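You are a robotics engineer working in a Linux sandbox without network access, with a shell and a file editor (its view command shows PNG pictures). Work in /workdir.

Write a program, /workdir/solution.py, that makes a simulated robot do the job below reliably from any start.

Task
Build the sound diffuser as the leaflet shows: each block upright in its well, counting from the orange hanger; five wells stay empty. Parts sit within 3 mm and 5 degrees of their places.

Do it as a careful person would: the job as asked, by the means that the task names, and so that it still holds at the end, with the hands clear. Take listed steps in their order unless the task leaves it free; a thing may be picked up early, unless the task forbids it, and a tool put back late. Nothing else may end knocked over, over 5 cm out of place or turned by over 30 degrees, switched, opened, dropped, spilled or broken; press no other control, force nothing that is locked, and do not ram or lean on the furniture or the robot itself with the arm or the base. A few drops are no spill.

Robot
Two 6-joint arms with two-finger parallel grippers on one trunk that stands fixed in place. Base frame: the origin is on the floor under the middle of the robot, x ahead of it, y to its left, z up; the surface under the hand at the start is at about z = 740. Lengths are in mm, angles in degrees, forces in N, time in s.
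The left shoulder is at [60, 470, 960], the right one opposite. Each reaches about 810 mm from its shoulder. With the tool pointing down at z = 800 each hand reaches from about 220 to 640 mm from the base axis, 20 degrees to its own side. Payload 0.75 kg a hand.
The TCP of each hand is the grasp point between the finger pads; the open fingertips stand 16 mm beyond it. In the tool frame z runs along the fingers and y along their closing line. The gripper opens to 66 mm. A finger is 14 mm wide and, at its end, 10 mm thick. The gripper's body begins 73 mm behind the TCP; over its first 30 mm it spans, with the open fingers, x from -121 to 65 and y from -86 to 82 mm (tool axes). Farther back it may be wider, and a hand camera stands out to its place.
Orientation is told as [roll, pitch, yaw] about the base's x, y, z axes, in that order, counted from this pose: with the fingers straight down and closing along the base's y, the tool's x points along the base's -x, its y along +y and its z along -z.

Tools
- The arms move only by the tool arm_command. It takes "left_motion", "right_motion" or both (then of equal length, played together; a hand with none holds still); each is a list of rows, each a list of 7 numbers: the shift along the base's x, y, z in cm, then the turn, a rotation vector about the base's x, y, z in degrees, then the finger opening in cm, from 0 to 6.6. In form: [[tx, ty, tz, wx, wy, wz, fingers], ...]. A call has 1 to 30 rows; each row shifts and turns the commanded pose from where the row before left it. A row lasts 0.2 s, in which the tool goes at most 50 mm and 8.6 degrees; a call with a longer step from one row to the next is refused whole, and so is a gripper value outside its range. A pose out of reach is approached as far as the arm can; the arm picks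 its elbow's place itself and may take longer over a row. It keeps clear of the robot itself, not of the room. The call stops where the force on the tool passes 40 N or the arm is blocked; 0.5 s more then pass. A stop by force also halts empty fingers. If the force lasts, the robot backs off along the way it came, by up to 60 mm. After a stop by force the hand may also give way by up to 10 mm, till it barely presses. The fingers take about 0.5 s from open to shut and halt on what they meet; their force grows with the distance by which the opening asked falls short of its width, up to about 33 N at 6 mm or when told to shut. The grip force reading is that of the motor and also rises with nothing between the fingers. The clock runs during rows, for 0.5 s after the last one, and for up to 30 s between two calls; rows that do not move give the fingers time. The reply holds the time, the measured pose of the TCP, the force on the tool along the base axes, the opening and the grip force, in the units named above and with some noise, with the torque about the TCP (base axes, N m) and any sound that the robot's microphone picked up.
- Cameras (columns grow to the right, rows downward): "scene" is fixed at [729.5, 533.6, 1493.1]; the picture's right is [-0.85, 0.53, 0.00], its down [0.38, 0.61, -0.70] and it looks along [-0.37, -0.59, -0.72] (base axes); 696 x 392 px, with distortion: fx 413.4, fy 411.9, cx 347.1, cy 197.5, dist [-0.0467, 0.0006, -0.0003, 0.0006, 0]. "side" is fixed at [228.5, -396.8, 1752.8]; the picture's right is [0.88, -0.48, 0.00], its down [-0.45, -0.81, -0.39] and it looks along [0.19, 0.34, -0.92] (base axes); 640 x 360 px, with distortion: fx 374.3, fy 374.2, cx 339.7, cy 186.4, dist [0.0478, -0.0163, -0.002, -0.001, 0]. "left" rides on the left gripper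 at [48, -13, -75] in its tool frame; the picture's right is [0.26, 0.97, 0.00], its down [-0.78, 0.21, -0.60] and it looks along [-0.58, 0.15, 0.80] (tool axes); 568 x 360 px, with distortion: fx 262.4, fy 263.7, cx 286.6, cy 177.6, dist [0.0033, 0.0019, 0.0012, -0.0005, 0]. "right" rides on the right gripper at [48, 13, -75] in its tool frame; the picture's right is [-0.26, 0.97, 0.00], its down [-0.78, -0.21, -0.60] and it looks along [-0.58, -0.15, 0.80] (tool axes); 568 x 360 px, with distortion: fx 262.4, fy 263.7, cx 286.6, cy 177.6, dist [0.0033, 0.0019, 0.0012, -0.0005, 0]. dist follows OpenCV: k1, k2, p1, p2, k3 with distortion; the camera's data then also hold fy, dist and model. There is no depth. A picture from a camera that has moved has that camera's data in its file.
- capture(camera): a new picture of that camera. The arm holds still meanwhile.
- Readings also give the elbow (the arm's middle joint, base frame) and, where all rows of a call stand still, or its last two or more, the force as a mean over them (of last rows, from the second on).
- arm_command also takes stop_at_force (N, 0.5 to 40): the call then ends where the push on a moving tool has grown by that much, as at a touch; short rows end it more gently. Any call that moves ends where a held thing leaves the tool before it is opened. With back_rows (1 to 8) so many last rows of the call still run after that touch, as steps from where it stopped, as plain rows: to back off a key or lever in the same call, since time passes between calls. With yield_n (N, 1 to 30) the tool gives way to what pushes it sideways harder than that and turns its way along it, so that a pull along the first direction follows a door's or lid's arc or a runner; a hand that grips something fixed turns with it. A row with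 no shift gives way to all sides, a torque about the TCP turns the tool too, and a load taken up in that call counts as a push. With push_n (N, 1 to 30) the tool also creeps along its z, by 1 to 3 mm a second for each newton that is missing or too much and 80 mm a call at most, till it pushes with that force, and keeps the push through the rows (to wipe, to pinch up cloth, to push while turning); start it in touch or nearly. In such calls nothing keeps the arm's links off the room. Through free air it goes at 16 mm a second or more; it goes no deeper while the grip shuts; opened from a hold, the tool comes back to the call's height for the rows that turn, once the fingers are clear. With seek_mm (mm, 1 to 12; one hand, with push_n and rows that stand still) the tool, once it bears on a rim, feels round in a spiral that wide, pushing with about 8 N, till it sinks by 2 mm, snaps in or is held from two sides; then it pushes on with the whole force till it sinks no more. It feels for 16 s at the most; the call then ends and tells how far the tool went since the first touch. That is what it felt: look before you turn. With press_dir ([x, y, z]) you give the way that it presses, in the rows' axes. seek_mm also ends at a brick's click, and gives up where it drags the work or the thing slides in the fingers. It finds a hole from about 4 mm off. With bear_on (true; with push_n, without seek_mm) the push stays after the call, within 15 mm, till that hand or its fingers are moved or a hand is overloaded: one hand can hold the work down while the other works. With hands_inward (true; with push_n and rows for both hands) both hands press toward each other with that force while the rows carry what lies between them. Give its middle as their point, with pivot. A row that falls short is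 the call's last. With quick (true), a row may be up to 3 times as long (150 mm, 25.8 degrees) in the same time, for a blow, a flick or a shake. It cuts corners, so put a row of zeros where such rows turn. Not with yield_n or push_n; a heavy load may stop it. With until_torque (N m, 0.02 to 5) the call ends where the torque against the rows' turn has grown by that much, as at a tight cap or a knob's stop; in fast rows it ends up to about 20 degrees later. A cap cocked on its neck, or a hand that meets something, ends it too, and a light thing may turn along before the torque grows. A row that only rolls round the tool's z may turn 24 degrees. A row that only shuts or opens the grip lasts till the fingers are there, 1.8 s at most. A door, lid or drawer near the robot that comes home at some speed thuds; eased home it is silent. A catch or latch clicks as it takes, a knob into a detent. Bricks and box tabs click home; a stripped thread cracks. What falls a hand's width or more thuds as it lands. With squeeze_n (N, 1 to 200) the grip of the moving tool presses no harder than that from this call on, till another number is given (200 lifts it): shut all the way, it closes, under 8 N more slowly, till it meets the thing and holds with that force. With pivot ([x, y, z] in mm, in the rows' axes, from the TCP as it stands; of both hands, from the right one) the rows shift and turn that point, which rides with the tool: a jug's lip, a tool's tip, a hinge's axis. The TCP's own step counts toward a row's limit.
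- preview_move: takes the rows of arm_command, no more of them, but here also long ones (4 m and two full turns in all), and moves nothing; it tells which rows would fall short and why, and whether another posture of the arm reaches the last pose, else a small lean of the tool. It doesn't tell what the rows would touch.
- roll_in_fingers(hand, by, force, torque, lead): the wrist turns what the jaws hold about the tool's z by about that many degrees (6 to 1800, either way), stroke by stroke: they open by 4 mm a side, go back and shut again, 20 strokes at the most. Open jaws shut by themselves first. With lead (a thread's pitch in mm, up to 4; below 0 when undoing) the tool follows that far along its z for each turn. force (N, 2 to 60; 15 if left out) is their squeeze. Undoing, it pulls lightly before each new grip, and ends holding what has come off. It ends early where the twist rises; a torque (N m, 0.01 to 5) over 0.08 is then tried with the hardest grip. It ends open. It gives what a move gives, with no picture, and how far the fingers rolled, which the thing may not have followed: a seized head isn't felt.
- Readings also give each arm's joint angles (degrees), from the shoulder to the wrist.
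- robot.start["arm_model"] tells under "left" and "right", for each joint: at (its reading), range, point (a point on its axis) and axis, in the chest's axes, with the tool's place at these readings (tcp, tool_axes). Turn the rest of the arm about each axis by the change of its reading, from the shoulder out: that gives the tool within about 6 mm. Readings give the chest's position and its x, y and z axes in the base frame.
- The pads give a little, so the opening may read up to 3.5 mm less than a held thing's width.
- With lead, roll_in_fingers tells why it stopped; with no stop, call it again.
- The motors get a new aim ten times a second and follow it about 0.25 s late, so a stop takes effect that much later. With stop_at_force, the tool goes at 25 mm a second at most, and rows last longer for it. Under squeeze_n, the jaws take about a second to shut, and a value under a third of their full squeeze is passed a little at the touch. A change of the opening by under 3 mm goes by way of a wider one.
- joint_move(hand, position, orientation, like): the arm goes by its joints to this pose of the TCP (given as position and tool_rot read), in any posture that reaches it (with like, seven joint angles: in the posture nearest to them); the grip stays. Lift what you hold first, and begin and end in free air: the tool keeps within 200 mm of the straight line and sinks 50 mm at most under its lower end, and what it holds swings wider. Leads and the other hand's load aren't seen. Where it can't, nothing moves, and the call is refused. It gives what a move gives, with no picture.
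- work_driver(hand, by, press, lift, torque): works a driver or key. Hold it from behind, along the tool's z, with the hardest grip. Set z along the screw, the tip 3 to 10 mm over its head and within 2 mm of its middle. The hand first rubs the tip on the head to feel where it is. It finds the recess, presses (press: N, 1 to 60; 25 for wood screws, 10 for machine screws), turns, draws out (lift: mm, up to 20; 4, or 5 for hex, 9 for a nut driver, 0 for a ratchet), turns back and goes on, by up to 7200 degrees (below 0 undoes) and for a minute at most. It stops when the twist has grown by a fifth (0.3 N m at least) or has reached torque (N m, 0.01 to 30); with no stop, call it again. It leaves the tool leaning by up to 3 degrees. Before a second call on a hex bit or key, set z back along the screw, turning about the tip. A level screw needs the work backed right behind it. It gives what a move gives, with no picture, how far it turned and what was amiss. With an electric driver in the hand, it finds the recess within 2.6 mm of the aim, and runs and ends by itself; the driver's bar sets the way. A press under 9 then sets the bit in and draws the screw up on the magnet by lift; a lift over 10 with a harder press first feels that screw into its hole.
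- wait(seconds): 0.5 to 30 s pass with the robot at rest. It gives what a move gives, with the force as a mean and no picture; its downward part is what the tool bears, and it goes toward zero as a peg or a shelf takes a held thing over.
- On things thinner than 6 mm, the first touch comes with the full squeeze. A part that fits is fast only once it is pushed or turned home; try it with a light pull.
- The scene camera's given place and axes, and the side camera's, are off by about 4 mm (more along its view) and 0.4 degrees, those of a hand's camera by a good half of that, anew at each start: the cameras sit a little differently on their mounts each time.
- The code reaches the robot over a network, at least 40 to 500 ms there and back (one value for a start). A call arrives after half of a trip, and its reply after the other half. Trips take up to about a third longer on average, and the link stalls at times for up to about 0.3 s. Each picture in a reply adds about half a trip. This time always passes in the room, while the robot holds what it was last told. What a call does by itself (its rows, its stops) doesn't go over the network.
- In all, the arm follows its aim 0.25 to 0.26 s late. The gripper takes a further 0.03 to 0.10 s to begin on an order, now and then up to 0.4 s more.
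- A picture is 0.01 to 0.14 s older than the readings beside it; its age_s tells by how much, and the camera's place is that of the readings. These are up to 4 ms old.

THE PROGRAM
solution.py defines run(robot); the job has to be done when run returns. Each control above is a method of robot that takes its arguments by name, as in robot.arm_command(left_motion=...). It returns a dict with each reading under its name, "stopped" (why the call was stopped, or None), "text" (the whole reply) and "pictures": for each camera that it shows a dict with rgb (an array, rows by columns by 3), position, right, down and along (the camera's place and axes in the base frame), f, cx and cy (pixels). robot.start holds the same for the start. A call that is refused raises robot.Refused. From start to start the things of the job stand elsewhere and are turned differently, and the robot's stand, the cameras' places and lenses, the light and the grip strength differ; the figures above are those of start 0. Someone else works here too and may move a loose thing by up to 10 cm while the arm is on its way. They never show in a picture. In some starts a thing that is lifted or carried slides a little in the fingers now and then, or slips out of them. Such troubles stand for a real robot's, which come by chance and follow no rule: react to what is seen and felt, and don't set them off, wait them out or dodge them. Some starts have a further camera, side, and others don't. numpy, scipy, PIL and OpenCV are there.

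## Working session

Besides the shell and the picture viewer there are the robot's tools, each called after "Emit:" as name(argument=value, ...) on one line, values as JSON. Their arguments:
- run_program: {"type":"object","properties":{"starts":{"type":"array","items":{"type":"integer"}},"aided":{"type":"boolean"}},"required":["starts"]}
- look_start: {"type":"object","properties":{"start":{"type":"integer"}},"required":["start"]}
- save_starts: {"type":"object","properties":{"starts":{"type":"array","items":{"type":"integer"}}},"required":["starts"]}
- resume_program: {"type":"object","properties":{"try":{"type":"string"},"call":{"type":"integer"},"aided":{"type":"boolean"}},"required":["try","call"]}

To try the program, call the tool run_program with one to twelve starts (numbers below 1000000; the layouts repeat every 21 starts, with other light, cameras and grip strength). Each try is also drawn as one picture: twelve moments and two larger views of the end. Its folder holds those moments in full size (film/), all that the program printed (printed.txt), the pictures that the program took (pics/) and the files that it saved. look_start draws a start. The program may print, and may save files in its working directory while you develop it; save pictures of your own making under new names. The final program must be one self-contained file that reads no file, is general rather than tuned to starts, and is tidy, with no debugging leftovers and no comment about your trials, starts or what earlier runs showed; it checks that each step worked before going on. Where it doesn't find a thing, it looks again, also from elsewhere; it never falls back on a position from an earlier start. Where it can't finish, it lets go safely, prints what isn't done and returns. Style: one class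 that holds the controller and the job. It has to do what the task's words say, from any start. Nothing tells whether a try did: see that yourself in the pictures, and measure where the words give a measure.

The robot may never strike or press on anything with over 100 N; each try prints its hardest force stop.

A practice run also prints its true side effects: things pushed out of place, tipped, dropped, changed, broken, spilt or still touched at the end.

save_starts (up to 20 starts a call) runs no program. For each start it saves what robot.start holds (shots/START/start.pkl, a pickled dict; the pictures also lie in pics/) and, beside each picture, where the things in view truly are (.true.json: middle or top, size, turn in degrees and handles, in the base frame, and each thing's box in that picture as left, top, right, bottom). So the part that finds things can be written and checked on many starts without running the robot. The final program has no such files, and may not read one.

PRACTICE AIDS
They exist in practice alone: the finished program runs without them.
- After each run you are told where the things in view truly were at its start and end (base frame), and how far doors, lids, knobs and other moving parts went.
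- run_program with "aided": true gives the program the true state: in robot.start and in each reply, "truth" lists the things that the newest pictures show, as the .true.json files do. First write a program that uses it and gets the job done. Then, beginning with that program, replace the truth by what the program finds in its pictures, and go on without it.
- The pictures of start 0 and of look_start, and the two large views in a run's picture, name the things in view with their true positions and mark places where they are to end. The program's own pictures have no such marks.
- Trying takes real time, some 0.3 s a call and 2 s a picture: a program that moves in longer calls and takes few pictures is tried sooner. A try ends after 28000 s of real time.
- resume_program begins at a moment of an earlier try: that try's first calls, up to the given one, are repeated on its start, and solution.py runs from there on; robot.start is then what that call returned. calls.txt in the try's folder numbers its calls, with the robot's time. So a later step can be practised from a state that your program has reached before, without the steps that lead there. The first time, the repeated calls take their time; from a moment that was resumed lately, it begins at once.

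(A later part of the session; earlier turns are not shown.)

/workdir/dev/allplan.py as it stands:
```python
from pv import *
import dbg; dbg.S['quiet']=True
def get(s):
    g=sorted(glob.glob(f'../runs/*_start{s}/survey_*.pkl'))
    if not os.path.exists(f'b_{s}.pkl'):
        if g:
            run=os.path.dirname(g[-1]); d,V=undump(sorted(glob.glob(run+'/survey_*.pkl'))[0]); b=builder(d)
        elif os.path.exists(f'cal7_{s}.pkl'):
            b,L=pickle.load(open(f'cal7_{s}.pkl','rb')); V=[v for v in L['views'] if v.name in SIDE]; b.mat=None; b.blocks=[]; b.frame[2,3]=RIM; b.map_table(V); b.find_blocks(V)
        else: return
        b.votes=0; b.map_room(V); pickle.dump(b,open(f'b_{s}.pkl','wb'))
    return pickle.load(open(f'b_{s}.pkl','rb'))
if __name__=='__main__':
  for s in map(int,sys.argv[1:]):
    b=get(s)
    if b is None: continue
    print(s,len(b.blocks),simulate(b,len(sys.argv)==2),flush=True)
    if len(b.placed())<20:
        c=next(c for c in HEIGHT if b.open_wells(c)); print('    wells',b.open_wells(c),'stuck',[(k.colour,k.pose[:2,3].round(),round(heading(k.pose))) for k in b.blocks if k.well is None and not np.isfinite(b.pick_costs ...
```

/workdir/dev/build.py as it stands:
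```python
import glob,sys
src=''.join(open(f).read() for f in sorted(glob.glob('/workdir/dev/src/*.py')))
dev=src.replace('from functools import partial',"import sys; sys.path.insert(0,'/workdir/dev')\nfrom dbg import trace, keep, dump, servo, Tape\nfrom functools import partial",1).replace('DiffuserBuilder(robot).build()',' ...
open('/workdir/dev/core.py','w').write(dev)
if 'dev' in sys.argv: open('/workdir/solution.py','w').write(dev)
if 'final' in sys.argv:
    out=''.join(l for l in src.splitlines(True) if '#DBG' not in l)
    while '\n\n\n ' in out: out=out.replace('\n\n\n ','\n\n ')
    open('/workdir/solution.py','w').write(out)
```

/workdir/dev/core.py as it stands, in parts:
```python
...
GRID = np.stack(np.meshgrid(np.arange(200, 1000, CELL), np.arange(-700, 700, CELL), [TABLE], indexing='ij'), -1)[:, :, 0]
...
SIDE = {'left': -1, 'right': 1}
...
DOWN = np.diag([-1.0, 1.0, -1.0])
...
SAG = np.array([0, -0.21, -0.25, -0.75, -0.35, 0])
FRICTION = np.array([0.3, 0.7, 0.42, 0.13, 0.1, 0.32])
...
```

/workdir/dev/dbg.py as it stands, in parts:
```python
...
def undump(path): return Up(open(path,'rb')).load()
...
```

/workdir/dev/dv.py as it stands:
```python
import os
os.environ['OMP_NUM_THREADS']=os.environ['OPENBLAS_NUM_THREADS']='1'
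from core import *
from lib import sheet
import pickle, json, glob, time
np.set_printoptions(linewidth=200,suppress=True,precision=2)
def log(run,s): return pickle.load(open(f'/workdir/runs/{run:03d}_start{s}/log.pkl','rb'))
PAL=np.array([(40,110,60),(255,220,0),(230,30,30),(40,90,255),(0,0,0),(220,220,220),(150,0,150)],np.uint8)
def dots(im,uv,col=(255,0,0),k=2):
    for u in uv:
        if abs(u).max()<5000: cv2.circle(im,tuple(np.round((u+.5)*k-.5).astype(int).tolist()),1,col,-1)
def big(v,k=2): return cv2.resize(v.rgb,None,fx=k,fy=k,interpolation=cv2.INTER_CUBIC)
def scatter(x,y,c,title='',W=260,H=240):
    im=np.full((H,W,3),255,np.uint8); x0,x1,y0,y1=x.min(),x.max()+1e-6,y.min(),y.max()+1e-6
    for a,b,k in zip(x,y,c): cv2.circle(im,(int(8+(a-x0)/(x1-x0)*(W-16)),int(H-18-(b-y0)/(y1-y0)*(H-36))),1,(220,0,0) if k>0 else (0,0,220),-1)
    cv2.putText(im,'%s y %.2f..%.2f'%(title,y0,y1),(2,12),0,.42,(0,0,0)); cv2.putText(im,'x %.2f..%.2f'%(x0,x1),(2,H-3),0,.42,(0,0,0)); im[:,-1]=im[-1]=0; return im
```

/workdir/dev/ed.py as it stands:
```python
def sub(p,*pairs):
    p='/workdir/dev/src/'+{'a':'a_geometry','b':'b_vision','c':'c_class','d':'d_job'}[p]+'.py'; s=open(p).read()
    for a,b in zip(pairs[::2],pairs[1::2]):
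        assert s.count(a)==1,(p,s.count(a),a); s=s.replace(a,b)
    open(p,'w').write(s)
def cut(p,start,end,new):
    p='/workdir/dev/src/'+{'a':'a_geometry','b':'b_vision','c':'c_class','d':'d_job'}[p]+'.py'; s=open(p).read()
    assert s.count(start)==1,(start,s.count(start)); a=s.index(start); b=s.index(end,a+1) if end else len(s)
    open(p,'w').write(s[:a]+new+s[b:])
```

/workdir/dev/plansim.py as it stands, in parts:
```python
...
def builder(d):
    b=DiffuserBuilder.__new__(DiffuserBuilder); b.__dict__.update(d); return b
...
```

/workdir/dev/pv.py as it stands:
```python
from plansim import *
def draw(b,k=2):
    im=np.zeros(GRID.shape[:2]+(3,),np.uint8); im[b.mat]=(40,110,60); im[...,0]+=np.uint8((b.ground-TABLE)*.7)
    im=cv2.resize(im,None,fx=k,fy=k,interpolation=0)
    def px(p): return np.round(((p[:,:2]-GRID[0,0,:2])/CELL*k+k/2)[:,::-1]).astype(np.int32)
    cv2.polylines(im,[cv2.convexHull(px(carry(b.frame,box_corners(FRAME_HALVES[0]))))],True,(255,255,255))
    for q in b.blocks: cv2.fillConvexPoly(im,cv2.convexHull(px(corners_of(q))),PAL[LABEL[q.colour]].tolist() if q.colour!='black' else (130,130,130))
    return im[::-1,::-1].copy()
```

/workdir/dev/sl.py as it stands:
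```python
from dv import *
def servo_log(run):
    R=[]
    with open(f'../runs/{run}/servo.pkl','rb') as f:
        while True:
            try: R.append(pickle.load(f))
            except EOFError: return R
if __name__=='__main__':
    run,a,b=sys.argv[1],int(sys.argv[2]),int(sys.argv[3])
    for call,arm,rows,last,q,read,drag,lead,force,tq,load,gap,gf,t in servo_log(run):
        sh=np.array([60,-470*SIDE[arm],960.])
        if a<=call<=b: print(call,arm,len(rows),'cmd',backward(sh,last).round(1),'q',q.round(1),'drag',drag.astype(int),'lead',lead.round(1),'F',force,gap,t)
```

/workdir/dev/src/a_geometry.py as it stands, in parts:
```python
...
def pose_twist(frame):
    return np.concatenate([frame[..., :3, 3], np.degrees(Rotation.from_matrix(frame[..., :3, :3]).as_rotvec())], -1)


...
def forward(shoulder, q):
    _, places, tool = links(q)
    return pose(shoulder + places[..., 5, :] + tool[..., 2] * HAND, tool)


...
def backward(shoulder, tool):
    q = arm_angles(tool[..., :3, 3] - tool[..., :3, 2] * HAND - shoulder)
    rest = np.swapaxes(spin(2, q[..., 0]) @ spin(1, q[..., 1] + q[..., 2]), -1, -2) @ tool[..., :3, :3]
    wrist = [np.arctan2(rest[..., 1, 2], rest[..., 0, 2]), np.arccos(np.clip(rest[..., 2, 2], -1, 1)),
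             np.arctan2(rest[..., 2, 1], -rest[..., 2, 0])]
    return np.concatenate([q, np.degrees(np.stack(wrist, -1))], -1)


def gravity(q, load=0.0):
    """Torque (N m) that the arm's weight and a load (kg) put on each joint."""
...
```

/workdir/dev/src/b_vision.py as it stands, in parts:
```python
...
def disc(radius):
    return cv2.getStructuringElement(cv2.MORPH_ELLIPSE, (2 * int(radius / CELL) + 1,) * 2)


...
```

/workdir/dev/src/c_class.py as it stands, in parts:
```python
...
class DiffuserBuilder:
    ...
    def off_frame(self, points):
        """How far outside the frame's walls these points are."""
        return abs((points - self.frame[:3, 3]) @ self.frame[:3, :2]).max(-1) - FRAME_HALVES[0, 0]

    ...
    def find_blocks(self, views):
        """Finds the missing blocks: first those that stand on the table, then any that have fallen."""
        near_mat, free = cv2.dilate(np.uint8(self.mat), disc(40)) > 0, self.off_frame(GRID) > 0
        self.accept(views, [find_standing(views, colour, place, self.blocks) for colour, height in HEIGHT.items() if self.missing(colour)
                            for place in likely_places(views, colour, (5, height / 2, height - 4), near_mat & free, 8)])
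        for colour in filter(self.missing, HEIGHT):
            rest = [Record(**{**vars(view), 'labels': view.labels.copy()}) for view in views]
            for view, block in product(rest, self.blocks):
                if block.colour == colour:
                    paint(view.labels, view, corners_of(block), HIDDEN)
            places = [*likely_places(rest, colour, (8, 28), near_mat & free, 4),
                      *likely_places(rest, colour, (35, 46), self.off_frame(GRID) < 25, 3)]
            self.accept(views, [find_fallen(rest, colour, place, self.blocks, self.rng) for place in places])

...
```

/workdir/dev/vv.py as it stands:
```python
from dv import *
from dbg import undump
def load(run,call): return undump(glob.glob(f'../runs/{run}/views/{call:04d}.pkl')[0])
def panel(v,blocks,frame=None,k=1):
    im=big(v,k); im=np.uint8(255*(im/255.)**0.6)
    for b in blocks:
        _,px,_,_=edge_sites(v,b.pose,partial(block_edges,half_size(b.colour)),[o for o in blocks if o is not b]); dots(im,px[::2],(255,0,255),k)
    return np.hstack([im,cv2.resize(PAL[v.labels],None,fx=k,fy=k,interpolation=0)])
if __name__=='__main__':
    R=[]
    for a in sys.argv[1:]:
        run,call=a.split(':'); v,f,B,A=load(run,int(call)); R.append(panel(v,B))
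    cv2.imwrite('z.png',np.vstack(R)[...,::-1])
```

```bash
cd /workdir/dev; python - <<'E'
from ed import *
sub('c',"""        near_mat, free = cv2.dilate(np.uint8(self.mat), disc(40)) > 0, self.off_frame(GRID) > 0
""","""        hull = cv2.fillConvexPoly(np.zeros(self.mat.shape, np.uint8), cv2.convexHull(cv2.findNonZero(np.uint8(self.mat))), 1)
        free = (cv2.dilate(hull, disc(16)) > 0) & (self.off_frame(GRID) > 0)
""","near_mat & free, 8)","free, 8)","near_mat & free, 4)","free, 5)")
E
python build.py dev; cat > z.py <<'E'
from allplan import *
for s in (0,4,5,8,9,12,14):
    d,V=undump(sorted(glob.glob(f'../runs/*_start{s}/survey_*.pkl'))[0]); b=builder(d); b.blocks=[]; t=time.process_time(); b.find_blocks(V); print(s,len(b.blocks),time.process_time()-t,max(k.votes[1]/k.votes[0] for k in b.blocks),min(k.votes[0] for k in b.blocks),GRID[b.mat][:,0].min())
E
sed -i 's/(0,4,5/(4,5/' z.py; python z.py
```

```text
4 20 20.76667273 0.0598159509202454 204 276.0
5 20 23.221379239999997 0.06644295302013424 211 272.0
8 20 16.752353956 0.1725 244 264.0
9 20 16.454301863000005 0.03821656050955414 242 276.0
12 20 18.172526961000003 0.08527397260273971 228 276.0
14 20 16.296470663999997 0.13140495867768592 353 280.0
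```

Emit:
run_program(starts=[15,16,17,18])

```text
start 15: the program ran to its end; ended at 4896 s after 2032 calls; force stops 0; side effects: none; picture: runs/015_start15/film.png
truly, at the start (base frame, mm): diffuser block middle [515.0, 267.0, 780.0], turned -179.0 degrees; diffuser block middle [448.0, -274.0, 767.0], turned 76.0 degrees; diffuser block middle [314.0, -381.0, 792.0], turned -4.0 degrees; diffuser block middle [318.0, 199.0, 755.0], turned 90.0 degrees; diffuser block middle [528.0, 192.0, 755.0], turned 108.0 degrees; diffuser block middle [590.0, -207.0, 792.0], turned 26.0 degrees; diffuser block middle [355.0, 296.0, 780.0], turned -21.0 degrees; diffuser block middle [415.0, -186.0, 767.0], turned -164.0 degrees; diffuser block middle [411.0, -339.0, 792.0], turned 85.0 degrees; diffuser block middle [750.0, -324.0, 767.0], turned 89.0 degrees; diffuser block middle [372.0, 133.0, 755.0], turned 20.0 degrees; diffuser block middle [304.0, -90.0, 780.0], turned 63.0 degrees; diffuser block middle [407.0, 207.0, 780.0], turned 0.0 degrees; diffuser block middle [606.0, 120.0, 755.0], turned -84.0 degrees; diffuser block middle [331.0, -206.0, 767.0], turned -27.0 degrees; diffuser block middle [563.0, -286.0, 792.0], turned -134.0 degrees
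truly, at the end (base frame, mm): diffuser block middle [515.0, 267.0, 780.0], turned -179.0 degrees; diffuser block middle [448.0, -274.0, 767.0], turned 76.0 degrees; diffuser block middle [314.0, -381.0, 792.0], turned -4.0 degrees; diffuser block middle [507.0, 53.0, 773.0], turned 90.0 degrees; diffuser block middle [528.0, 192.0, 755.0], turned 108.0 degrees; diffuser block middle [590.0, -207.0, 792.0], turned 26.0 degrees; diffuser block middle [355.0, 296.0, 780.0], turned -21.0 degrees; diffuser block middle [415.0, -186.0, 767.0], turned -164.0 degrees; diffuser block middle [411.0, -339.0, 792.0], turned 85.0 degrees; diffuser block middle [750.0, -324.0, 767.0], turned 89.0 degrees; diffuser block middle [333.0, 126.0, 755.0], turned -15.0 degrees; diffuser block middle [304.0, -90.0, 780.0], turned 63.0 degrees; diffuser block middle [407.0, 207.0, 780.0], turned 0.0 degrees; diffuser block middle [606.0, 120.0, 755.0], turned -84.0 degrees; diffuser block middle [331.0, -206.0, 767.0], turned -27.0 degrees; diffuser block middle [563.0, -286.0, 792.0], turned -134.0 degrees
Trouble: a yellow block is not where it should be.
Trouble: no arm can move the yellow block.
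Trouble: the yellow block did not go into its well.
Trouble: the yellow block did not go into its well.
Trouble: no arm can move the yellow block.
Trouble: no arm can move the yellow block.
Trouble: the yellow block did not go into its well.
Trouble: the yellow block did not go into its well.
Trouble: the yellow block did not go into its well.
Trouble: no arm can move the yellow block.
Trouble: no arm can move the yellow block.
Trouble: the yellow block did not go into its well.
Trouble: the yellow block did not go into its well.
Trouble: the yellow block did not go into its well.
Trouble: no arm can move the yellow block.
Trouble: the yellow block did not go into its well.
Not done: these wells (row, column) are not filled: {'yellow': [(0, 4), (1, 0), (2, 3), (3, 2), (4, 1)], 'red': [(0, 2), (1, 4), (2, 1), (3, 3), (4, 0)], 'blue': [(0, 0), (1, 2), (2, 4), (3, 1), (4, 3)], 'black': [(0, 3), (1, 1), (2, 0), (3, 4), (4, 2)]}

start 16: the program ran to its end; ended at 4554 s after 1776 calls; force stops 1, the hardest at 51 N; side effects: block yellow on the floor; picture: runs/015_start16/film.png
truly, at the start (base frame, mm): diffuser block middle [433.0, 266.0, 780.0], turned -138.0 degrees; diffuser block middle [468.0, -146.0, 767.0], turned -144.0 degrees; diffuser block middle [310.0, -84.0, 792.0], turned -151.0 degrees; diffuser block middle [313.0, -4.0, 755.0], turned 135.0 degrees; diffuser block middle [413.0, 357.0, 755.0], turned -103.0 degrees; diffuser block middle [619.0, -166.0, 792.0], turned -4.0 degrees; diffuser block middle [308.0, 65.0, 780.0], turned 53.0 degrees; diffuser block middle [336.0, -223.0, 767.0], turned 153.0 degrees; diffuser block middle [457.0, -300.0, 792.0], turned -52.0 degrees; diffuser block middle [692.0, -285.0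, 767.0], turned -86.0 degrees; diffuser block middle [647.0, 106.0, 755.0], turned -80.0 degrees; diffuser block middle [340.0, 324.0, 780.0], turned 125.0 degrees; diffuser block middle [575.0, 253.0, 780.0], turned -79.0 degrees; diffuser block middle [563.0, 181.0, 755.0], turned -90.0 degrees; diffuser block middle [471.0, -229.0, 767.0], turned -62.0 degrees; diffuser block middle [539.0, -293.0, 792.0], turned 99.0 degrees
truly, at the end (base frame, mm): diffuser block middle [433.0, 266.0, 780.0], turned -138.0 degrees; diffuser block middle [468.0, -146.0, 767.0], turned -144.0 degrees; diffuser block middle [310.0, -84.0, 792.0], turned -151.0 degrees; diffuser block middle [550.0, -63.0, 773.0], turned -180.0 degrees; diffuser block middle [413.0, 357.0, 755.0], turned -103.0 degrees; diffuser block middle [619.0, -166.0, 792.0], turned -4.0 degrees; diffuser block middle [597.0, -381.0, 780.0], turned 65.0 degrees; diffuser block middle [336.0, -223.0, 767.0], turned 153.0 degrees; diffuser block middle [457.0, -300.0, 792.0], turned -52.0 degrees; diffuser block middle [692.0, -285.0, 767.0], turned -86.0 degrees; diffuser block middle [318.0, 69.0, 755.0], turned -66.0 degrees; diffuser block middle [340.0, 324.0, 780.0], turned 125.0 degrees; diffuser block middle [575.0, 253.0, 780.0], turned -79.0 degrees; diffuser block middle [350.0, 266.0, 15.0], turned 169.0 degrees; diffuser block middle [471.0, -229.0, 767.0], turned -62.0 degrees; diffuser block middle [539.0, -293.0, 792.0], turned 99.0 degrees
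Trouble: a yellow block is not where it should be.
Trouble: no arm can move the yellow block.
Trouble: the yellow block did not go into its well.
Trouble: no arm can move the yellow block.
Trouble: no arm can move the yellow block.
Trouble: no arm can move the yellow block.
Trouble: no arm can move the yellow block.
Trouble: no arm can move the yellow block.
Trouble: no arm can move the yellow block.
Trouble: the yellow block did not go into its well.
Trouble: no arm can move the yellow block.
Trouble: the fingers did not close on the yellow block.
Trouble: the left arm stopped: stopped in row 14 (left hand): the force on the tool passed its limit at 51 N (the readings are from after the stop); the commanded pose is now the measured one.
Trouble: a yellow block is not where it should be.
Trouble: no arm can move the yellow block.
Trouble: no arm can move the yellow block.
Not done: these wells (row, column) are not filled: {'yellow': [(0, 4), (1, 0), (3, 2), (4, 1)], 'red': [(0, 2), (1, 4), (2, 1), (3, 3), (4, 0)], 'blue': [(0, 0), (1, 2), (2, 4), (3, 1), (4, 3)], 'black': [(0, 3), (1, 1), (2, 0), (3, 4), (4, 2)]}

start 17: the program ran to its end; ended at 4785 s after 2235 calls; force stops 1, the hardest at 40 N; side effects: none; picture: runs/015_start17/film.png
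truly, at the start (base frame, mm): diffuser block middle [365.0, 217.0, 780.0], turned 177.0 degrees; diffuser block middle [508.0, -161.0, 767.0], turned -32.0 degrees; diffuser block middle [337.0, -309.0, 792.0], turned 159.0 degrees; diffuser block middle [501.0, 304.0, 755.0], turned -13.0 degrees; diffuser block middle [341.0, -133.0, 755.0], turned -35.0 degrees; diffuser block middle [589.0, -375.0, 792.0], turned 92.0 degrees; diffuser block middle [470.0, 190.0, 780.0], turned -115.0 degrees; diffuser block middle [382.0, -211.0, 767.0], turned 53.0 degrees; diffuser block middle [615.0, -235.0, 792.0], turned 110.0 degrees; diffuser block middle [314.0, -230.0, 767.0], turned -1.0 degrees; diffuser block middle [597.0, 257.0, 755.0], turned 148.0 degrees; diffuser block middle [588.0, 185.0, 780.0], turned -95.0 degrees; diffuser block middle [327.0, 307.0, 780.0], turned 113.0 degrees; diffuser block middle [653.0, 130.0, 755.0], turned -145.0 degrees; diffuser block middle [313.0, 56.0, 767.0], turned -113.0 degrees; diffuser block middle [644.0, -23.0, 792.0], turned 100.0 degrees
truly, at the end (base frame, mm): diffuser block middle [365.0, 217.0, 780.0], turned 177.0 degrees; diffuser block middle [508.0, -161.0, 767.0], turned -32.0 degrees; diffuser block middle [337.0, -309.0, 792.0], turned 159.0 degrees; diffuser block middle [418.0, 27.0, 773.0], turned -90.0 degrees; diffuser block middle [544.0, -56.0, 773.0], turned -180.0 degrees; diffuser block middle [589.0, -375.0, 792.0], turned 92.0 degrees; diffuser block middle [470.0, 190.0, 780.0], turned -115.0 degrees; diffuser block middle [382.0, -211.0, 767.0], turned 53.0 degrees; diffuser block middle [615.0, -235.0, 792.0], turned 110.0 degrees; diffuser block middle [314.0, -230.0, 767.0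], turned -1.0 degrees; diffuser block middle [460.0, -14.0, 773.0], turned 90.0 degrees; diffuser block middle [588.0, 185.0, 780.0], turned -95.0 degrees; diffuser block middle [327.0, 307.0, 780.0], turned 113.0 degrees; diffuser block middle [653.0, 130.0, 755.0], turned -145.0 degrees; diffuser block middle [313.0, 56.0, 767.0], turned -113.0 degrees; diffuser block middle [644.0, -23.0, 792.0], turned 100.0 degrees
Trouble: a yellow block is not where it should be.
Trouble: the left arm stopped: stopped in row 8 (left hand): the force on the tool passed its limit at 40 N (the readings are from after the stop); the commanded pose is now the measured one.
Trouble: a yellow block is not where it should be.
Trouble: the yellow block did not go into its well.
Trouble: no arm can move the yellow block.
Trouble: no arm can move the yellow block.
Trouble: no arm can move the yellow block.
Trouble: no arm can move the yellow block.
Trouble: no arm can move the yellow block.
Trouble: no arm can move the yellow block.
Trouble: the yellow block did not go into its well.
Trouble: a yellow block is not where it should be.
Trouble: the yellow block did not go into its well.
Trouble: no arm can move the yellow block.
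Trouble: the yellow block did not go into its well.
Trouble: the yellow block did not go into its well.
Not done: these wells (row, column) are not filled: {'yellow': [(0, 4), (1, 0), (4, 1)], 'red': [(0, 2), (1, 4), (2, 1), (3, 3), (4, 0)], 'blue': [(0, 0), (1, 2), (2, 4), (3, 1), (4, 3)], 'black': [(0, 3), (1, 1), (2, 0), (3, 4), (4, 2)]}

start 18: the program ran to its end; ended at 5089 s after 2410 calls; force stops 1, the hardest at 54 N; side effects: none; picture: runs/015_start18/film.png
truly, at the start (base frame, mm): diffuser block middle [346.0, 229.0, 780.0], turned -40.0 degrees; diffuser block middle [335.0, -246.0, 767.0], turned 15.0 degrees; diffuser block middle [331.0, -312.0, 792.0], turned -99.0 degrees; diffuser block middle [407.0, 146.0, 755.0], turned -81.0 degrees; diffuser block middle [308.0, -111.0, 755.0], turned -153.0 degrees; diffuser block middle [598.0, -290.0, 792.0], turned 157.0 degrees; diffuser block middle [672.0, 213.0, 780.0], turned -86.0 degrees; diffuser block middle [491.0, -316.0, 767.0], turned -69.0 degrees; diffuser block middle [720.0, -312.0, 792.0], turned 69.0 degrees; diffuser block middle [328.0, -429.0, 767.0], turned 6.0 degrees; diffuser block middle [314.0, -19.0, 755.0], turned 175.0 degrees; diffuser block middle [686.0, 144.0, 780.0], turned 88.0 degrees; diffuser block middle [614.0, 122.0, 780.0], turned -33.0 degrees; diffuser block middle [517.0, 117.0, 755.0], turned 41.0 degrees; diffuser block middle [596.0, -427.0, 767.0], turned 168.0 degrees; diffuser block middle [387.0, -429.0, 792.0], turned 103.0 degrees
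truly, at the end (base frame, mm): diffuser block middle [346.0, 229.0, 780.0], turned -40.0 degrees; diffuser block middle [335.0, -246.0, 767.0], turned 15.0 degrees; diffuser block middle [331.0, -312.0, 792.0], turned -99.0 degrees; diffuser block middle [382.0, -45.0, 773.0], turned -176.0 degrees; diffuser block middle [399.0, 66.0, 755.0], turned -72.0 degrees; diffuser block middle [598.0, -290.0, 792.0], turned 157.0 degrees; diffuser block middle [672.0, 213.0, 780.0], turned -86.0 degrees; diffuser block middle [491.0, -316.0, 767.0], turned -69.0 degrees; diffuser block middle [720.0, -312.0, 792.0], turned 69.0 degrees; diffuser block middle [328.0, -429.0, 767.0], turned 6.0 degrees; diffuser block middle [506.0, 4.0, 773.0], turned 93.0 degrees; diffuser block middle [686.0, 144.0, 780.0], turned 88.0 degrees; diffuser block middle [614.0, 122.0, 780.0], turned -33.0 degrees; diffuser block middle [330.0, 175.0, 755.0], turned -151.0 degrees; diffuser block middle [596.0, -427.0, 767.0], turned 168.0 degrees; diffuser block middle [387.0, -429.0, 792.0], turned 103.0 degrees
Trouble: a yellow block is not where it should be.
Trouble: no arm can move the yellow block.
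Trouble: no arm can move the yellow block.
Trouble: no arm can move the yellow block.
Trouble: a yellow block is not where it should be.
Trouble: no arm can move the yellow block.
Trouble: no arm can move the yellow block.
Trouble: no arm can move the yellow block.
Trouble: the yellow block did not go into its well.
Trouble: a yellow block is not where it should be.
Trouble: a yellow block is not where it should be.
Trouble: a yellow block is not where it should be.
Trouble: no arm can move the yellow block.
Trouble: the yellow block did not go into its well.
Trouble: a yellow block is not where it should be.
Trouble: it found no way there; nothing moved.
Trouble: it found no way there; nothing moved.
Trouble: the left arm stopped: stopped in row 3 (left hand): the force on the tool passed its limit at 54 N (the readings are from after the stop); the commanded pose is now the measured one.
Trouble: it found no way there; nothing moved.
Not done: these wells (row, column) are not filled: {'yellow': [(0, 4), (1, 0), (2, 3), (3, 2), (4, 1)], 'red': [(0, 2), (1, 4), (2, 1), (3, 3), (4, 0)], 'blue': [(0, 0), (1, 2), (2, 4), (3, 1), (4, 3)], 'black': [(0, 3), (1, 1), (2, 0), (3, 4), (4, 2)]}
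```

```bash
cd /workdir/runs; for s in 15 17; do grep -v "found" 015_start$s/out.txt | cut -c1-170 | head -34 | tail -n +3; done; cd ../dev;  python vv.py 015_start15:$(grep -m1 TROUBLE ../runs/015_start15/out.txt | awk '{print $1}') 015_start17:$(grep -m1 TROUBLE ../runs/015_start17/out.txt | awk '{print $1}')
```

```text
  56 frame [472. -28. 769.] 0.0 [ 78.  -15.   -3.5  -7. ]
  89 survey [5, 5, 5, 5]
  89 MOVE yellow left tilt 20.0 open 54.0 from [325. 201.] 1 to ((1, 0), array([1, 1])) 0 cost 0.4
  92   strangers 1 0 696
  94   confirm [-1.3  0.6 -0.1 -0.  -0.  -1.3] 70 80 1.00
  95    settle [-0.6  2.7 -1.7] [ 0.  -0.   0.2] F [ 1.1 -1.3  4.6]
  96    settle [-0.8  0.6 -1.9] [0.2 0.2 0.3] F [-2.1  5.5  1.4]
  98   gripped 37.0 lies [-1.4 -0.7 -1.2  0.3  0.3 -0.2] fit [ 0.4  0.4 -0.2  0.  -0.6 -0.2] 50 54
  98   grip [ 0.1  0.  -0.1 -0.  -0.3  0. ] 53 55 1.00 0 slide 0.2 
 101   grip [-0.1 -0.1 -0.1 -0.  -0.   0.1] 52 54 1.00 0 slide 0.2 
 101   frame [-0.1 -0.   0. ] 117 120 [0.1 0.1 0.1] 0 40
 103    low back [-1.2 -1.2] depth -16.8 rot [-0.4 -0.4  0.2] F [-0.3 -0.1  2.8]
 104    hover back [2.3 1.6] depth -3.8 rot [-3.7  4.1 -0.3] F [-3.   4.6  2.4]
 105   grip [-0.1 -0.1 -0.1  0.  -1.4  0.1] 49 56 1.00 0 slide 0.5 
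 106    dip back [1.1 2.3] depth 0.5 rot [-3.8  3.8 -0.4] F [ 0.2 -0.8  2.2]
 107    dip back [1.5 1.9] depth 2.6 rot [-3.7  3.9 -0.4] F [-2.7  4.6  3.5]
 108    slide back [-0.7  0.1] depth 3.0 rot [-3.8  3.9 -0.4] F [-1.5 -1.2  2. ]
 109    down back [0.  0.1] depth 10.7 rot [-3.7  4.2 -0.5] F [-4.2  2.2  2.4]
 110    upright back [-0.7 -0.3] depth 9.1 rot [-0.7  0.5  0.1] F [0.4 0.4 2.9]
 113   confirm [ -1.1  -0.3   1.3   0.1 -22.1   0.2] 51 80 0.89
 113 TROUBLE a yellow block is not where it should be
 118   frame [-0.1  0.3  0. ] 121 121 [0.1 0.1 0.1] 0 37
 126   inspect yellow (1, 0) [ 1.2 -0.7  1.2 -1.  -5.2  0.5] 174 266 0.89
 159 survey [5, 5, 5, 5]
 159 TROUBLE no arm can move the yellow block
 164   frame [ 0.4  0.1 -0.1] 133 133 [0.1 0.1 0.1] 0 37
 205 survey [4, 5, 5, 5]
 239 survey [4, 5, 5, 5]
 272 survey [4, 5, 5, 5]
 272 MOVE yellow left tilt 20.0 open 54.0 from [379. 135.] 20 to ((1, 0), array([1, 1])) 0 cost 0.5
 274   strangers 0 0 1003
 276   confirm [-0.8  0.9 -0.1  0.  -0.  -0.6] 70 79 1.00
  56 frame [468.  20. 769.] 0.0 [76.5 -7.   3.  -7. ]
  89 survey [5, 5, 5, 5]
  89 MOVE yellow right tilt -30.0 open 54.0 from [ 344. -132.] 55 to ((0, 4), array([-1,  1])) -90 cost 0.8
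  91   strangers 1 0 1010
  93   confirm [ 0.3 -0.2 -0.2  0.  -0.  -0. ] 48 48 1.00
  94    settle [0.4 0.6 1.9] [ 0.3 -0.  -0.1] F [-7.2 -7.5  2.7]
  96   gripped 37.1 lies [ 2.1 -0.8  1.2  0.1 -0.3 -0.1] fit [ 0.4  0.2 -1.4 -0.  -0.   0.2] 30 30
  96   grip [ 0.2 -0.  -0.2 -0.  -1.3  0. ] 30 30 1.00 0 slide 0.6 
  99   grip [-0.6  0.2  0.4 -0.   2.  -0.1] 29 30 1.00 0 slide 1.2 
  99   frame [0.2 0.2 0. ] 131 132 [0.1 0.1 0.1] 0 40
 101    low back [-1. -1.] depth -16.4 rot [ 0.3 -0.2  0. ] F [1.1 0.8 2.8]
 102    hover back [-1.1  3.9] depth -0.6 rot [-4.4 -3.6  0.1] F [-11.5  -7.9   1.6]
 103   grip [-0.2  0.3 -0.1 -0.   0.2 -0. ] 28 30 1.00 0 slide 0.4 
 104    hover back [2.7 2.5] depth -6.1 rot [-4.1 -4.2 -0.1] F [ 0.2 -0.4  3.8]
 105   grip [-0.3  0.   0.2 -0.   0.4  0. ] 29 30 1.00 0 slide 0.4 
 106    dip back [1.6 2.9] depth 3.1 rot [-4.1 -4.   0.1] F [-3.8 -2.5  2.2]
 107    slide back [0.6 0.5] depth 3.8 rot [-4.2 -4.2  0.2] F [ 0.  -2.7  1.9]
 108    down back [1.1 0.5] depth 4.8 rot [-4.2 -4.3 -0. ] F [ 1.5 -2.1  6.9]
 110    hover back [2.3 2.7] depth -5.2 rot [-3.8 -4.5  0.1] F [1.  0.5 3.2]
 111   grip [-0.2  0.   0.2 -0.   0.3 -0. ] 29 30 1.00 0 slide 0.4 
 112    dip back [2.3 2.3] depth 2.8 rot [-3.9 -4.4  0. ] F [ 0.  -0.9  3.4]
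 113    slide back [1.5 0.6] depth 3.7 rot [-3.8 -4.6  0.2] F [-2.7 -4.4  3.7]
 114    down back [1.8 0.3] depth 4.3 rot [-3.8 -4.7  0.1] F [-4.9 -6.3  8.6]
 116    hover back [1.5 2.8] depth -2.1 rot [-4.  -4.1  0.1] F [-6.  -2.7  2.6]
 117   grip [-0.1 -0.   0.2 -0.  -0.7 -0. ] 27 30 1.00 0 slide 0.3 
 118    dip back [0.2 2.7] depth 0.3 rot [-3.9 -3.9  0.3] F [-3.8 -3.   2.7]
 119    dip back [0.2 2.3] depth 2.6 rot [-3.9 -3.9  0.3] F [-2.3 -1.7  2.8]
 120    slide back [-0.7  0.6] depth 3.5 rot [-3.9 -4.   0.2] F [-1.1 -0.7  2. ]
 121    down back [0.2 0.5] depth 6.0 rot [-4.  -4.1 -0. ] F [ 0.9 -1.9  4.5]
 123    hover back [1.  3.7] depth -3.7 rot [-4.1 -3.8  0. ] F [3.  1.4 2.1]
 124   grip [-0.   0.1  0.1 -0.  -1.  -0. ] 29 30 1.00 0 slide 0.3 
 125    dip back [1.1 3.6] depth 1.9 rot [-4.2 -3.8  0.1] F [-3.8 -2.9  3.6]
```

View /workdir/dev/z.png

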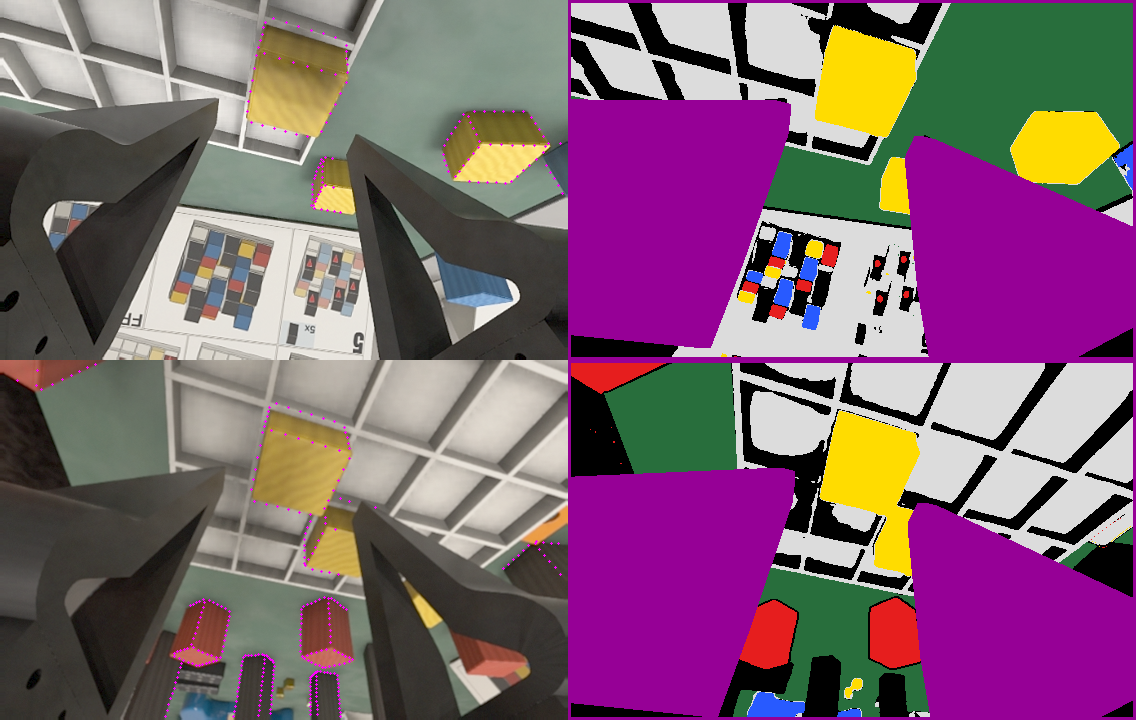

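```bash
cd /workdir/dev; cat > ins.py <<'E'
import sys,re,glob
# one line per move
for run in sys.argv[1:]:
  for d in sorted(glob.glob(f'/workdir/runs/{run}*')):
    print('==',d.split('/')[-1]); line=''
    for l in open(d+'/out.txt'):
        w=l.split()
        if len(w)<2: continue
        k=w[1]
        if k=='MOVE':
            if line: print(line)
            m=re.match(r'\s*(\d+) MOVE (\w+) (\w)\w+ tilt (\S+) open (\S+) from .* to (\(\(\d, \d\)|\[.*\]) ?',l)
            line='%s %s %s t%d%s %s:'%(m[1],m[2],m[3],float(m[4]),'' if m[5]=='54.0' else ' sk',m[6].replace('((','(') if m[6][0]=='(' else 'table')
        elif k=='hover': line+=' h'
        elif k=='dip': line+='.'
        elif k=='slide': line+='s'
        elif k=='down': line+='D%.0f'%float(re.search(r'depth (\S+)',l)[1])
        elif k=='upright': line+=' U'
        elif k=='grip' and 'SLID' in l: line+=' <%s>'%re.search(r'slide (\S+)',l)[1]
        elif k=='TROUBLE': line+=' !'+' '.join(w[2:])[:50]+'@'+w[0]
        elif k=='survey': line+=' S'+''.join(re.findall(r'\d',l.split('survey')[1]))
    print(line)
E
python ins.py 015_start15 015_start17 015_start16 015_start18 | sed 's/!no arm can move the yellow block@[0-9]*/!na/g; s/ S5555//g' | cut -c1-210
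```

```text
== 015_start15

89 yellow l t20 (1, 0): h..sD11 U !a yellow block is not where it should be@113 !na S4555 S4555 S4555
272 yellow l t20 (1, 0): <3.0> h h h h h <1.7> h <1.7> h <1.7> h <1.5> h h <1.6> !the yellow block did not go into its well@304 S4555 S4555 S4555
427 yellow l t25 (1, 0): <1.9> h h h h h <1.8> h h h h h !the yellow block did not go into its well@460 <1.7> S4555 S4555 !na S4555 !na S4555 S4555 S4555
778 yellow l t25 (1, 0): h h h h <1.8> h h <1.6> h h h h <1.6> !the yellow block did not go into its well@810 S4555 S4555 S4555
933 yellow l t25 (1, 0): h h h h h <2.2> h h h <1.6> h <2.8> h <1.7> !the yellow block did not go into its well@966 S4555 S4555 S4555
1089 yellow l t25 (1, 0): h <1.5> h h <1.9> h <1.8> h <1.8> h h h <1.7> h h !the yellow block did not go into its well@1122 <1.8> S4555 S4555 !na S4555 S4555 !na S4555 S4555 S4555
1469 yellow l t20 (1, 0): h h h h h h <1.6> h h h h !the yellow block did not go into its well@1502 <1.5> S4555 S4555 S4555
1624 yellow l t25 (1, 0): h h h h h <1.6> h h h h h <2.6> !the yellow block did not go into its well@1657 S4555 S4555 S4555
1781 yellow l t25 (1, 0): h h h h h <1.5> h h h h h !the yellow block did not go into its well@1814 <2.0> !na S4555 S4555 S4555
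1984 yellow l t25 (1, 0): <3.3> h h h h <1.5> h h <1.6> h <1.9> h <2.4> h <2.3> h <2.3> !the yellow block did not go into its well@2017
== 015_start17

89 yellow r t-30 (0, 4): h h.sD5 h.sD4 h..sD6 h..sD9 U
132 yellow l t25 (2, 3): h..sD4 h.sD5 h..sD7 h.sD7 U
176 yellow l t10 (3, 2): h h.sD7 U !a yellow block is not where it should be@202
249 yellow l t15 (1, 0): h h h..sD8 U
276 yellow l t0 sk table: <3.5>
294 yellow l t10 (1, 0): h.sD7 U
316 yellow l t-15 table:
334 yellow l t5 (1, 0): h h h h h..sD7 U
366 yellow l t-10 table:
383 yellow l t5 (1, 0): <1.7> h.sD7 U
405 yellow l t-5 table: <8.7> <5.0> <2.4>
428 yellow l t5 (1, 0): h.sD8 U
450 yellow l t-10 table: <7.2> <6.5>
469 yellow l t5 (1, 0): h h..sD8 U
494 yellow l t-10 table:
512 yellow l t5 (1, 0): h h..sD8 U
537 yellow l t-10 table: <1.6>
557 yellow l t5 (1, 0): h.sD7 U
579 yellow l t-5 table: <4.1> <6.2> <7.5>
600 yellow l t5 (1, 0): h h h..sD8 U
629 yellow l t-5 table: <2.5>
646 yellow l t5 (1, 0): h h h.sD7 U
672 yellow l t-5 table: <7.5> <5.9>
689 yellow l t5 (1, 0): h h..sD7 h h h h h..sD7 U
730 yellow l t10 table: !the left arm stopped: stopped in row 8 (left hand)@736 S3555 S3555 S4555
849 yellow l t52 table: <5.8> !a yellow block is not where it should be@867 S4555 S4555 S4555
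980 yellow r t45 (0, 4): <3.3> h h h h h h h <1.8> h <1.7> h <1.8> h <2.3> !the yellow block did not go into its well@1012 <1.8> S4555 !na !na S4545 !na S4555 S4555 !na S4555 !na S4555 S4555 !na S4555 S4555 S45
1658 yellow r t30 (0, 4): <1.8> h h <2.8> h h h h h h h h !the yellow block did not go into its well@1690 <1.6> !a yellow block is not where it should be@1702 S4555 S4555 S4555
1815 yellow r t30 (0, 4): h h h h h h h h h h <1.8> !the yellow block did not go into its well@1848 <1.8> !na S4555 S4555 S4555
2025 yellow r t30 (0, 4): h h h h h h h h h h !the yellow block did not go into its well@2057 <1.7> S4555 S4555 S4555
2187 yellow r t30 (0, 4): h h h <1.7> h h h h <2.0> h h h !the yellow block did not go into its well@2220 <1.5>
== 015_start16

89 blue r t15 table: <2.2> <4.5>
109 yellow r t30 (0, 4): h..sD9 U
133 yellow l t-30 (2, 3): <2.2> h <1.8> h h h h h h h h..sD10 U
173 yellow l t10 (1, 0): h h.sD10 U
199 yellow l t25 table: <7.2> <7.7>
217 yellow l t15 (1, 0): h <4.6> h.sD8 U !a yellow block is not where it should be@241 !na S3555 S3555 S3555
400 yellow l t40 sk table:
416 yellow r t30 (0, 4): h h h <2.2> h <1.6> h h <4.1> h <6.6> h <2.1> h <2.6> h <3.0> !the yellow block did not go into its well@450 <2.1> S3555 S4555 !na !na S3555 S3555 S4555 !na S4555 S4555 S4555 !na S4555 
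1188 yellow r t30 (0, 4): h h h <2.2> h <1.8> h <1.8> h <4.6> h <3.8> h <4.3> h <2.6> h !the yellow block did not go into its well@1221 <5.7> S4555 S4555 S4555 !na
1389 yellow l t60 sk table: !the fingers did not close on the yellow block@1396 S3555 S4555
1508 yellow l t55 table: <8.5> <4.9> !the left arm stopped: stopped in row 14 (left hand@1521 <7.2> <2.7> <4.3> !a yellow block is not where it should be@1546 S3555 S4555 S4555 !na S4555 S4555 S4555 !na
== 015_start18

89 yellow l t35 (1, 0): h....sD10 U
115 yellow r t10 (0, 4): h <4.9> h..sD8 U
141 yellow r t-10 table: <3.0> <2.1>
158 yellow r t5 (0, 4): h.sD8 U
180 yellow r t-5 table: <4.0> <5.3>
197 yellow r t10 (0, 4): h h h h.sD4 h..sD9 U
232 yellow r t-10 sk table: <2.6>
250 yellow r t10 (0, 4): h.sD9 U
272 yellow r t10 table: <7.4> <13.4>
291 yellow r t10 (0, 4): <3.4> h h.sD8 U
315 yellow r t-10 table: <1.8>
332 yellow r t10 (0, 4): h..sD9 U
355 yellow r t-10 table: <3.3>
372 yellow r t10 (0, 4): h h..sD9 U
398 yellow r t-5 table: <5.4> <5.7> <5.5>
418 yellow r t5 (0, 4): <3.8> h h.sD9 U
442 yellow r t0 table: <5.2> <6.4> <9.4> <2.8>
464 yellow r t5 (0, 4): h h h h.sD10 U
492 yellow r t5 table: <6.8>
509 yellow r t10 (0, 4): h <3.6> h.sD8 U
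533 yellow r t-10 table: <2.0> <3.9>
550 yellow r t-10 (0, 4): h h h..sD10 U
577 yellow r t35 (2, 3): h h h h.sD8 U
607 yellow l t15 (4, 1): h h.sD8 U
632 yellow r t10 table: !a yellow block is not where it should be@638 S3555 S4555 S4555 !na S3553 S3555 S4555 !na S2555 S3555 S4555 !na S2555 S3555 S3555
1089 yellow r t57 table: <2.7> !a yellow block is not where it should be@1105 S3555 S3555 S3555
1219 yellow l t5 table:
1239 yellow r t10 (0, 4): <3.0> h.sD8 U
1263 yellow r t-5 table: <2.9> <6.0>
1280 yellow r t10 (0, 4): h h.sD3 h..sD8 U
1311 yellow r t-10 table: <4.2> <5.2>
1328 yellow r t10 (0, 4): h.sD8 U !na S2555 S3555 S4555 !na S2555 S2555 S2555 !na S1555 S1555 S1555
1688 yellow l t25 (1, 0): h <1.9> h h <1.6> h h h <1.8> h <1.6> h <1.6> h <1.6> h !the yellow block did not go into its well@1720 S2555 S2555 S2555
1845 yellow r t55 table: !a yellow block is not where it should be@1861 S3555 S3555 S3555
1977 yellow r t55 table: <5.5> <7.0> <2.8> <1.7>
2003 yellow r t40 (1, 0): !a yellow block is not where it should be@2008 S3555 S3555 S3555
2121 yellow r t40 (1, 0): !a yellow block is not where it should be@2126 S4555 S4555 !na S3555 S3555 S3555
2352 yellow l t-30 (1, 0): h h h h h <1.6> h <2.0> h <4.0> h h <2.7> h <2.1> !the yellow block did not go into its well@2385 !a yellow block is not where it should be@2399 !it found no way there; nothing moved@
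```

```bash
cd /workdir/dev; cat > z.py <<'E'
from sl import *
import re
np.set_printoptions(precision=2,formatter={'float':lambda x:'%5.2f'%x})
for run,a,b in (('015_start16',133,173),('015_start17',334,366),('015_start17',689,730),('015_start18',464,492),('015_start18',577,600)):
    H={}
    for l in open(f'../runs/{run}/out.txt'):
        m=re.match(r'\s*(\d+)\s+(hover|low) back \[(.*?)\] depth (\S+)',l)
        if m: H[int(m[1])]=m[2][0]+' '+m[3]+' | '+m[4]
    print(run)
    for call,arm,rows,last,q,read,drag,lead,force,tq,load,gap,gf,t in servo_log(run):
        if a<=call<=b and call in H:
            o=backward(np.array([60,-470*SIDE[arm],960.]),last); e=q+SAG*gravity(q,load)+FRICTION*drag+lead-o
            print(call,'err',e,'drag',''.join('+0-'[1-int(d)] for d in drag),'lead',lead[:3],H[call],'|F| %.0f'%np.hypot(*force[:2]))
E
python z.py
```

```text
015_start16
147 err [ 0.04 -0.47  0.49 -0.03 -0.50 -0.15] drag +++--+ lead [-0.12  0.50  0.57] l -1.1  0.1 | -16.7 |F| 3
148 err [ 0.01  0.01 -0.09  0.09  0.52 -0.17] drag +++--+ lead [-0.14  0.64  0.42] h 3.3 0.9 | -3.4 |F| 6
150 err [-0.01  0.20  0.22  0.03  0.27 -0.07] drag +++--+ lead [-0.14  0.64  0.45] h 4.4 0.5 | 0.2 |F| 14
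152 err [ 0.11 -0.40  0.27 -0.29 -0.32  0.60] drag +++--+ lead [-0.13  0.58  0.38] h 0.3 2.5 | -6.9 |F| 2
154 err [-0.04  0.03  0.04  0.14  0.46 -0.27] drag +++--+ lead [-0.17  0.70  0.30] h 4.  0.9 | -2.4 |F| 10
156 err [-0.08 -0.20  0.07 -0.07 -0.31  0.12] drag +++--+ lead [-0.16  0.69  0.29] h 1.5 3.5 | -5.6 |F| 1
158 err [ 0.00 -0.19  0.35 -0.23 -0.44  0.54] drag +++--+ lead [-0.13  0.75  0.27] h 1.5 2.6 | -4.2 |F| 3
160 err [-0.02 -0.33  0.68 -0.16 -0.60  0.31] drag +++--+ lead [-0.13  0.81  0.16] h 2.1 2.  | -3.8 |F| 3
162 err [-0.10  0.07 -0.12  0.28  0.14 -0.45] drag +++--+ lead [-0.13  0.91 -0.02] h 2.7 1.9 | -3.0 |F| 6
164 err [ 0.09  0.29 -0.43 -0.03  0.41 -0.35] drag +++--+ lead [-0.10  0.89  0.02] h 1.9 1.5 | -2.6 |F| 5
015_start17
348 err [ 0.15 -0.21  0.25 -0.15 -0.33  0.32] drag +++--+ lead [ 0.14  0.42  0.76] l 1.1 0.4 | -14.9 |F| 1
349 err [-0.14 -0.30  0.42  0.43 -0.16 -0.49] drag -+++-- lead [ 0.10  0.49  0.69] h 1.3 2.8 | -4.2 |F| 1
351 err [-0.16 -0.04 -0.23  0.31  0.36 -0.39] drag -+++-- lead [ 0.14  0.58  0.56] h 1.6 1.7 | -4.9 |F| 2
353 err [-0.04  0.11  0.15  0.10 -0.15  0.07] drag -+++-- lead [ 0.19  0.59  0.63] h 1.3 2.5 | -1.7 |F| 3
355 err [-0.11 -0.09  0.36  0.07  0.02 -0.01] drag -+++-- lead [ 0.20  0.55  0.59] h -0.2  2.6 | -2.6 |F| 6
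357 err [-0.01 -0.14 -0.01  0.12 -0.05  0.12] drag -+++-- lead [ 0.24  0.58  0.48] h 2.6 2.  | -4.9 |F| 2
015_start17
703 err [-0.13 -0.44  0.44 -0.05 -0.46  0.11] drag -++--+ lead [ 0.36  1.25 -0.38] l -0.4 -1.5 | -16.2 |F| 2
704 err [-0.10  0.09 -0.12  0.01  0.15 -0.33] drag -+++-- lead [ 0.40  1.38 -0.51] h 1.1 1.5 | -3.2 |F| 2
706 err [ 0.06 -0.06  0.28  0.04 -0.30 -0.11] drag -+++-- lead [ 0.43  1.35 -0.48] h 2.2 2.9 | -2.7 |F| 1
713 err [-0.17 -0.01 -0.22 -0.15  0.20 -0.14] drag -++--- lead [ 0.41  1.37 -0.56] h 0.8 0.1 | -4.7 |F| 2
715 err [ 0.05 -0.20  0.49  0.17 -0.31 -0.09] drag -+++-- lead [ 0.46  1.37 -0.50] h 1.8 3.6 | -3.0 |F| 4
717 err [ 0.07  0.23 -0.31  0.07  0.49 -0.10] drag -+++-- lead [ 0.45  1.43 -0.65] h 1.8 3.4 | -2.8 |F| 6
719 err [-0.06 -0.22  0.27 -0.16 -0.35 -0.14] drag -++--- lead [ 0.43  1.37 -0.55] h 1.5 0.8 | -4.4 |F| 2
721 err [-0.03  0.15 -0.27  0.07  0.14  0.19] drag -+++-- lead [ 0.45  1.43 -0.63] h 2.2 1.9 | -3.3 |F| 1
015_start18
477 err [-0.05 -0.43 -0.10  0.06 -0.05 -0.26] drag -++--+ lead [-0.29  0.48  0.52] l  1.8 -0.6 | -18.8 |F| 3
478 err [-0.13 -0.49  0.42  0.04 -0.48  0.10] drag +++--+ lead [-0.27  0.61  0.55] h 3.2 2.6 | -6.4 |F| 3
480 err [-0.01  0.20 -0.12 -0.13  0.61 -0.29] drag +++--+ lead [-0.24  0.76  0.42] h -0.2  4.3 | -2.0 |F| 11
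482 err [-0.17 -0.26 -0.02  0.07  0.00 -0.10] drag +++--+ lead [-0.23  0.70  0.46] h 3.1 3.1 | -6.2 |F| 1
484 err [ 0.12 -0.20  0.05 -0.33 -0.13  0.33] drag +++--+ lead [-0.18  0.78  0.46] h 2.6 1.7 | -5.3 |F| 3
015_start18
592 err [ 0.05 -0.01 -0.06  1.53  0.32 -1.43] drag +++--+ lead [-0.28  0.53  1.03] l  3.  -0.2 | -12.4 |F| 2
593 err [ 0.23 -0.13  0.33  0.90  0.14 -0.59] drag -++--+ lead [-0.30  0.54  1.05] h 6.4 2.4 | -1.9 |F| 2
595 err [ 0.18  0.12  0.05  0.79  0.12 -0.56] drag -++--+ lead [-0.37  0.58  0.95] h 5.  2.9 | -1.3 |F| 1
597 err [ 0.06 -0.08  0.03  0.68  0.14 -0.47] drag -++--+ lead [-0.42  0.54  0.94] h 3.6 2.3 | -3.3 |F| 2
599 err [ 0.04 -0.12  0.07  0.46  0.02 -0.28] drag -++--+ lead [-0.44  0.57  0.93] h 3.2 2.5 | -3.7 |F| 2
```

```bash
cd /workdir/dev; cat > z.py <<'E'
from sl import *
E=[];C=[];P=[];PE=[];RV=[]
for run in ('015_start15','015_start16','015_start17','015_start18'):
    prev={}
    for call,arm,rows,last,q,read,drag,lead,force,tq,load,gap,gf,t in servo_log(run)[:330]:
        if abs(rows[:,3:6]).max()==0 or len(rows)==30 or force[2]>7: continue
        sh=np.array([60,-470*SIDE[arm],960.]); eff=forward(sh,q+SAG*gravity(q,load)+FRICTION*drag+np.array([0,.35,.55,0,0,0]))
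        eul=lambda T: Rotation.from_matrix(T[:3,:3]@DOWN).as_euler('xyz',degrees=True)
        e=eul(eff)-eul(last)
        if abs(e).max()<2: E.append(e); C.append(eul(last)); P.append(last[:3,3]); PE.append(eff[:3,3]-last[:3,3]); RV.append(pose_twist(last)[3:])
E,C,P,PE=map(np.array,(E,C,P,PE)); print(len(E),E.std(0),PE.std(0))
for step in (0.25,.5,1,2,np.degrees(.01),np.degrees(.02)):
    r=np.round(C/step)*step-C; print(step,[round(np.corrcoef(r[:,i],E[:,i])[0,1],2) for i in range(3)])
for step in (1,2):
    r=np.round(P/step)*step-P; print('pos',step,[round(np.corrcoef(r[:,i],PE[:,i])[0,1],2) for i in range(3)])
E
python z.py
```

```text
1032 [0.26 0.2  0.21] [1.14 1.02 1.99]
0.25 [np.float64(-0.0), np.float64(-0.01), np.float64(-0.04)]
0.5 [np.float64(0.05), np.float64(0.0), np.float64(-0.03)]
1 [np.float64(-0.01), np.float64(-0.01), np.float64(0.02)]
2 [np.float64(-0.06), np.float64(-0.01), np.float64(0.03)]
0.5729577951308232 [np.float64(0.04), np.float64(-0.02), np.float64(0.02)]
1.1459155902616465 [np.float64(0.01), np.float64(-0.06), np.float64(0.04)]
pos 1 [np.float64(-0.05), np.float64(-0.03), np.float64(-0.02)]
pos 2 [np.float64(0.02), np.float64(0.01), np.float64(-0.03)]
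```

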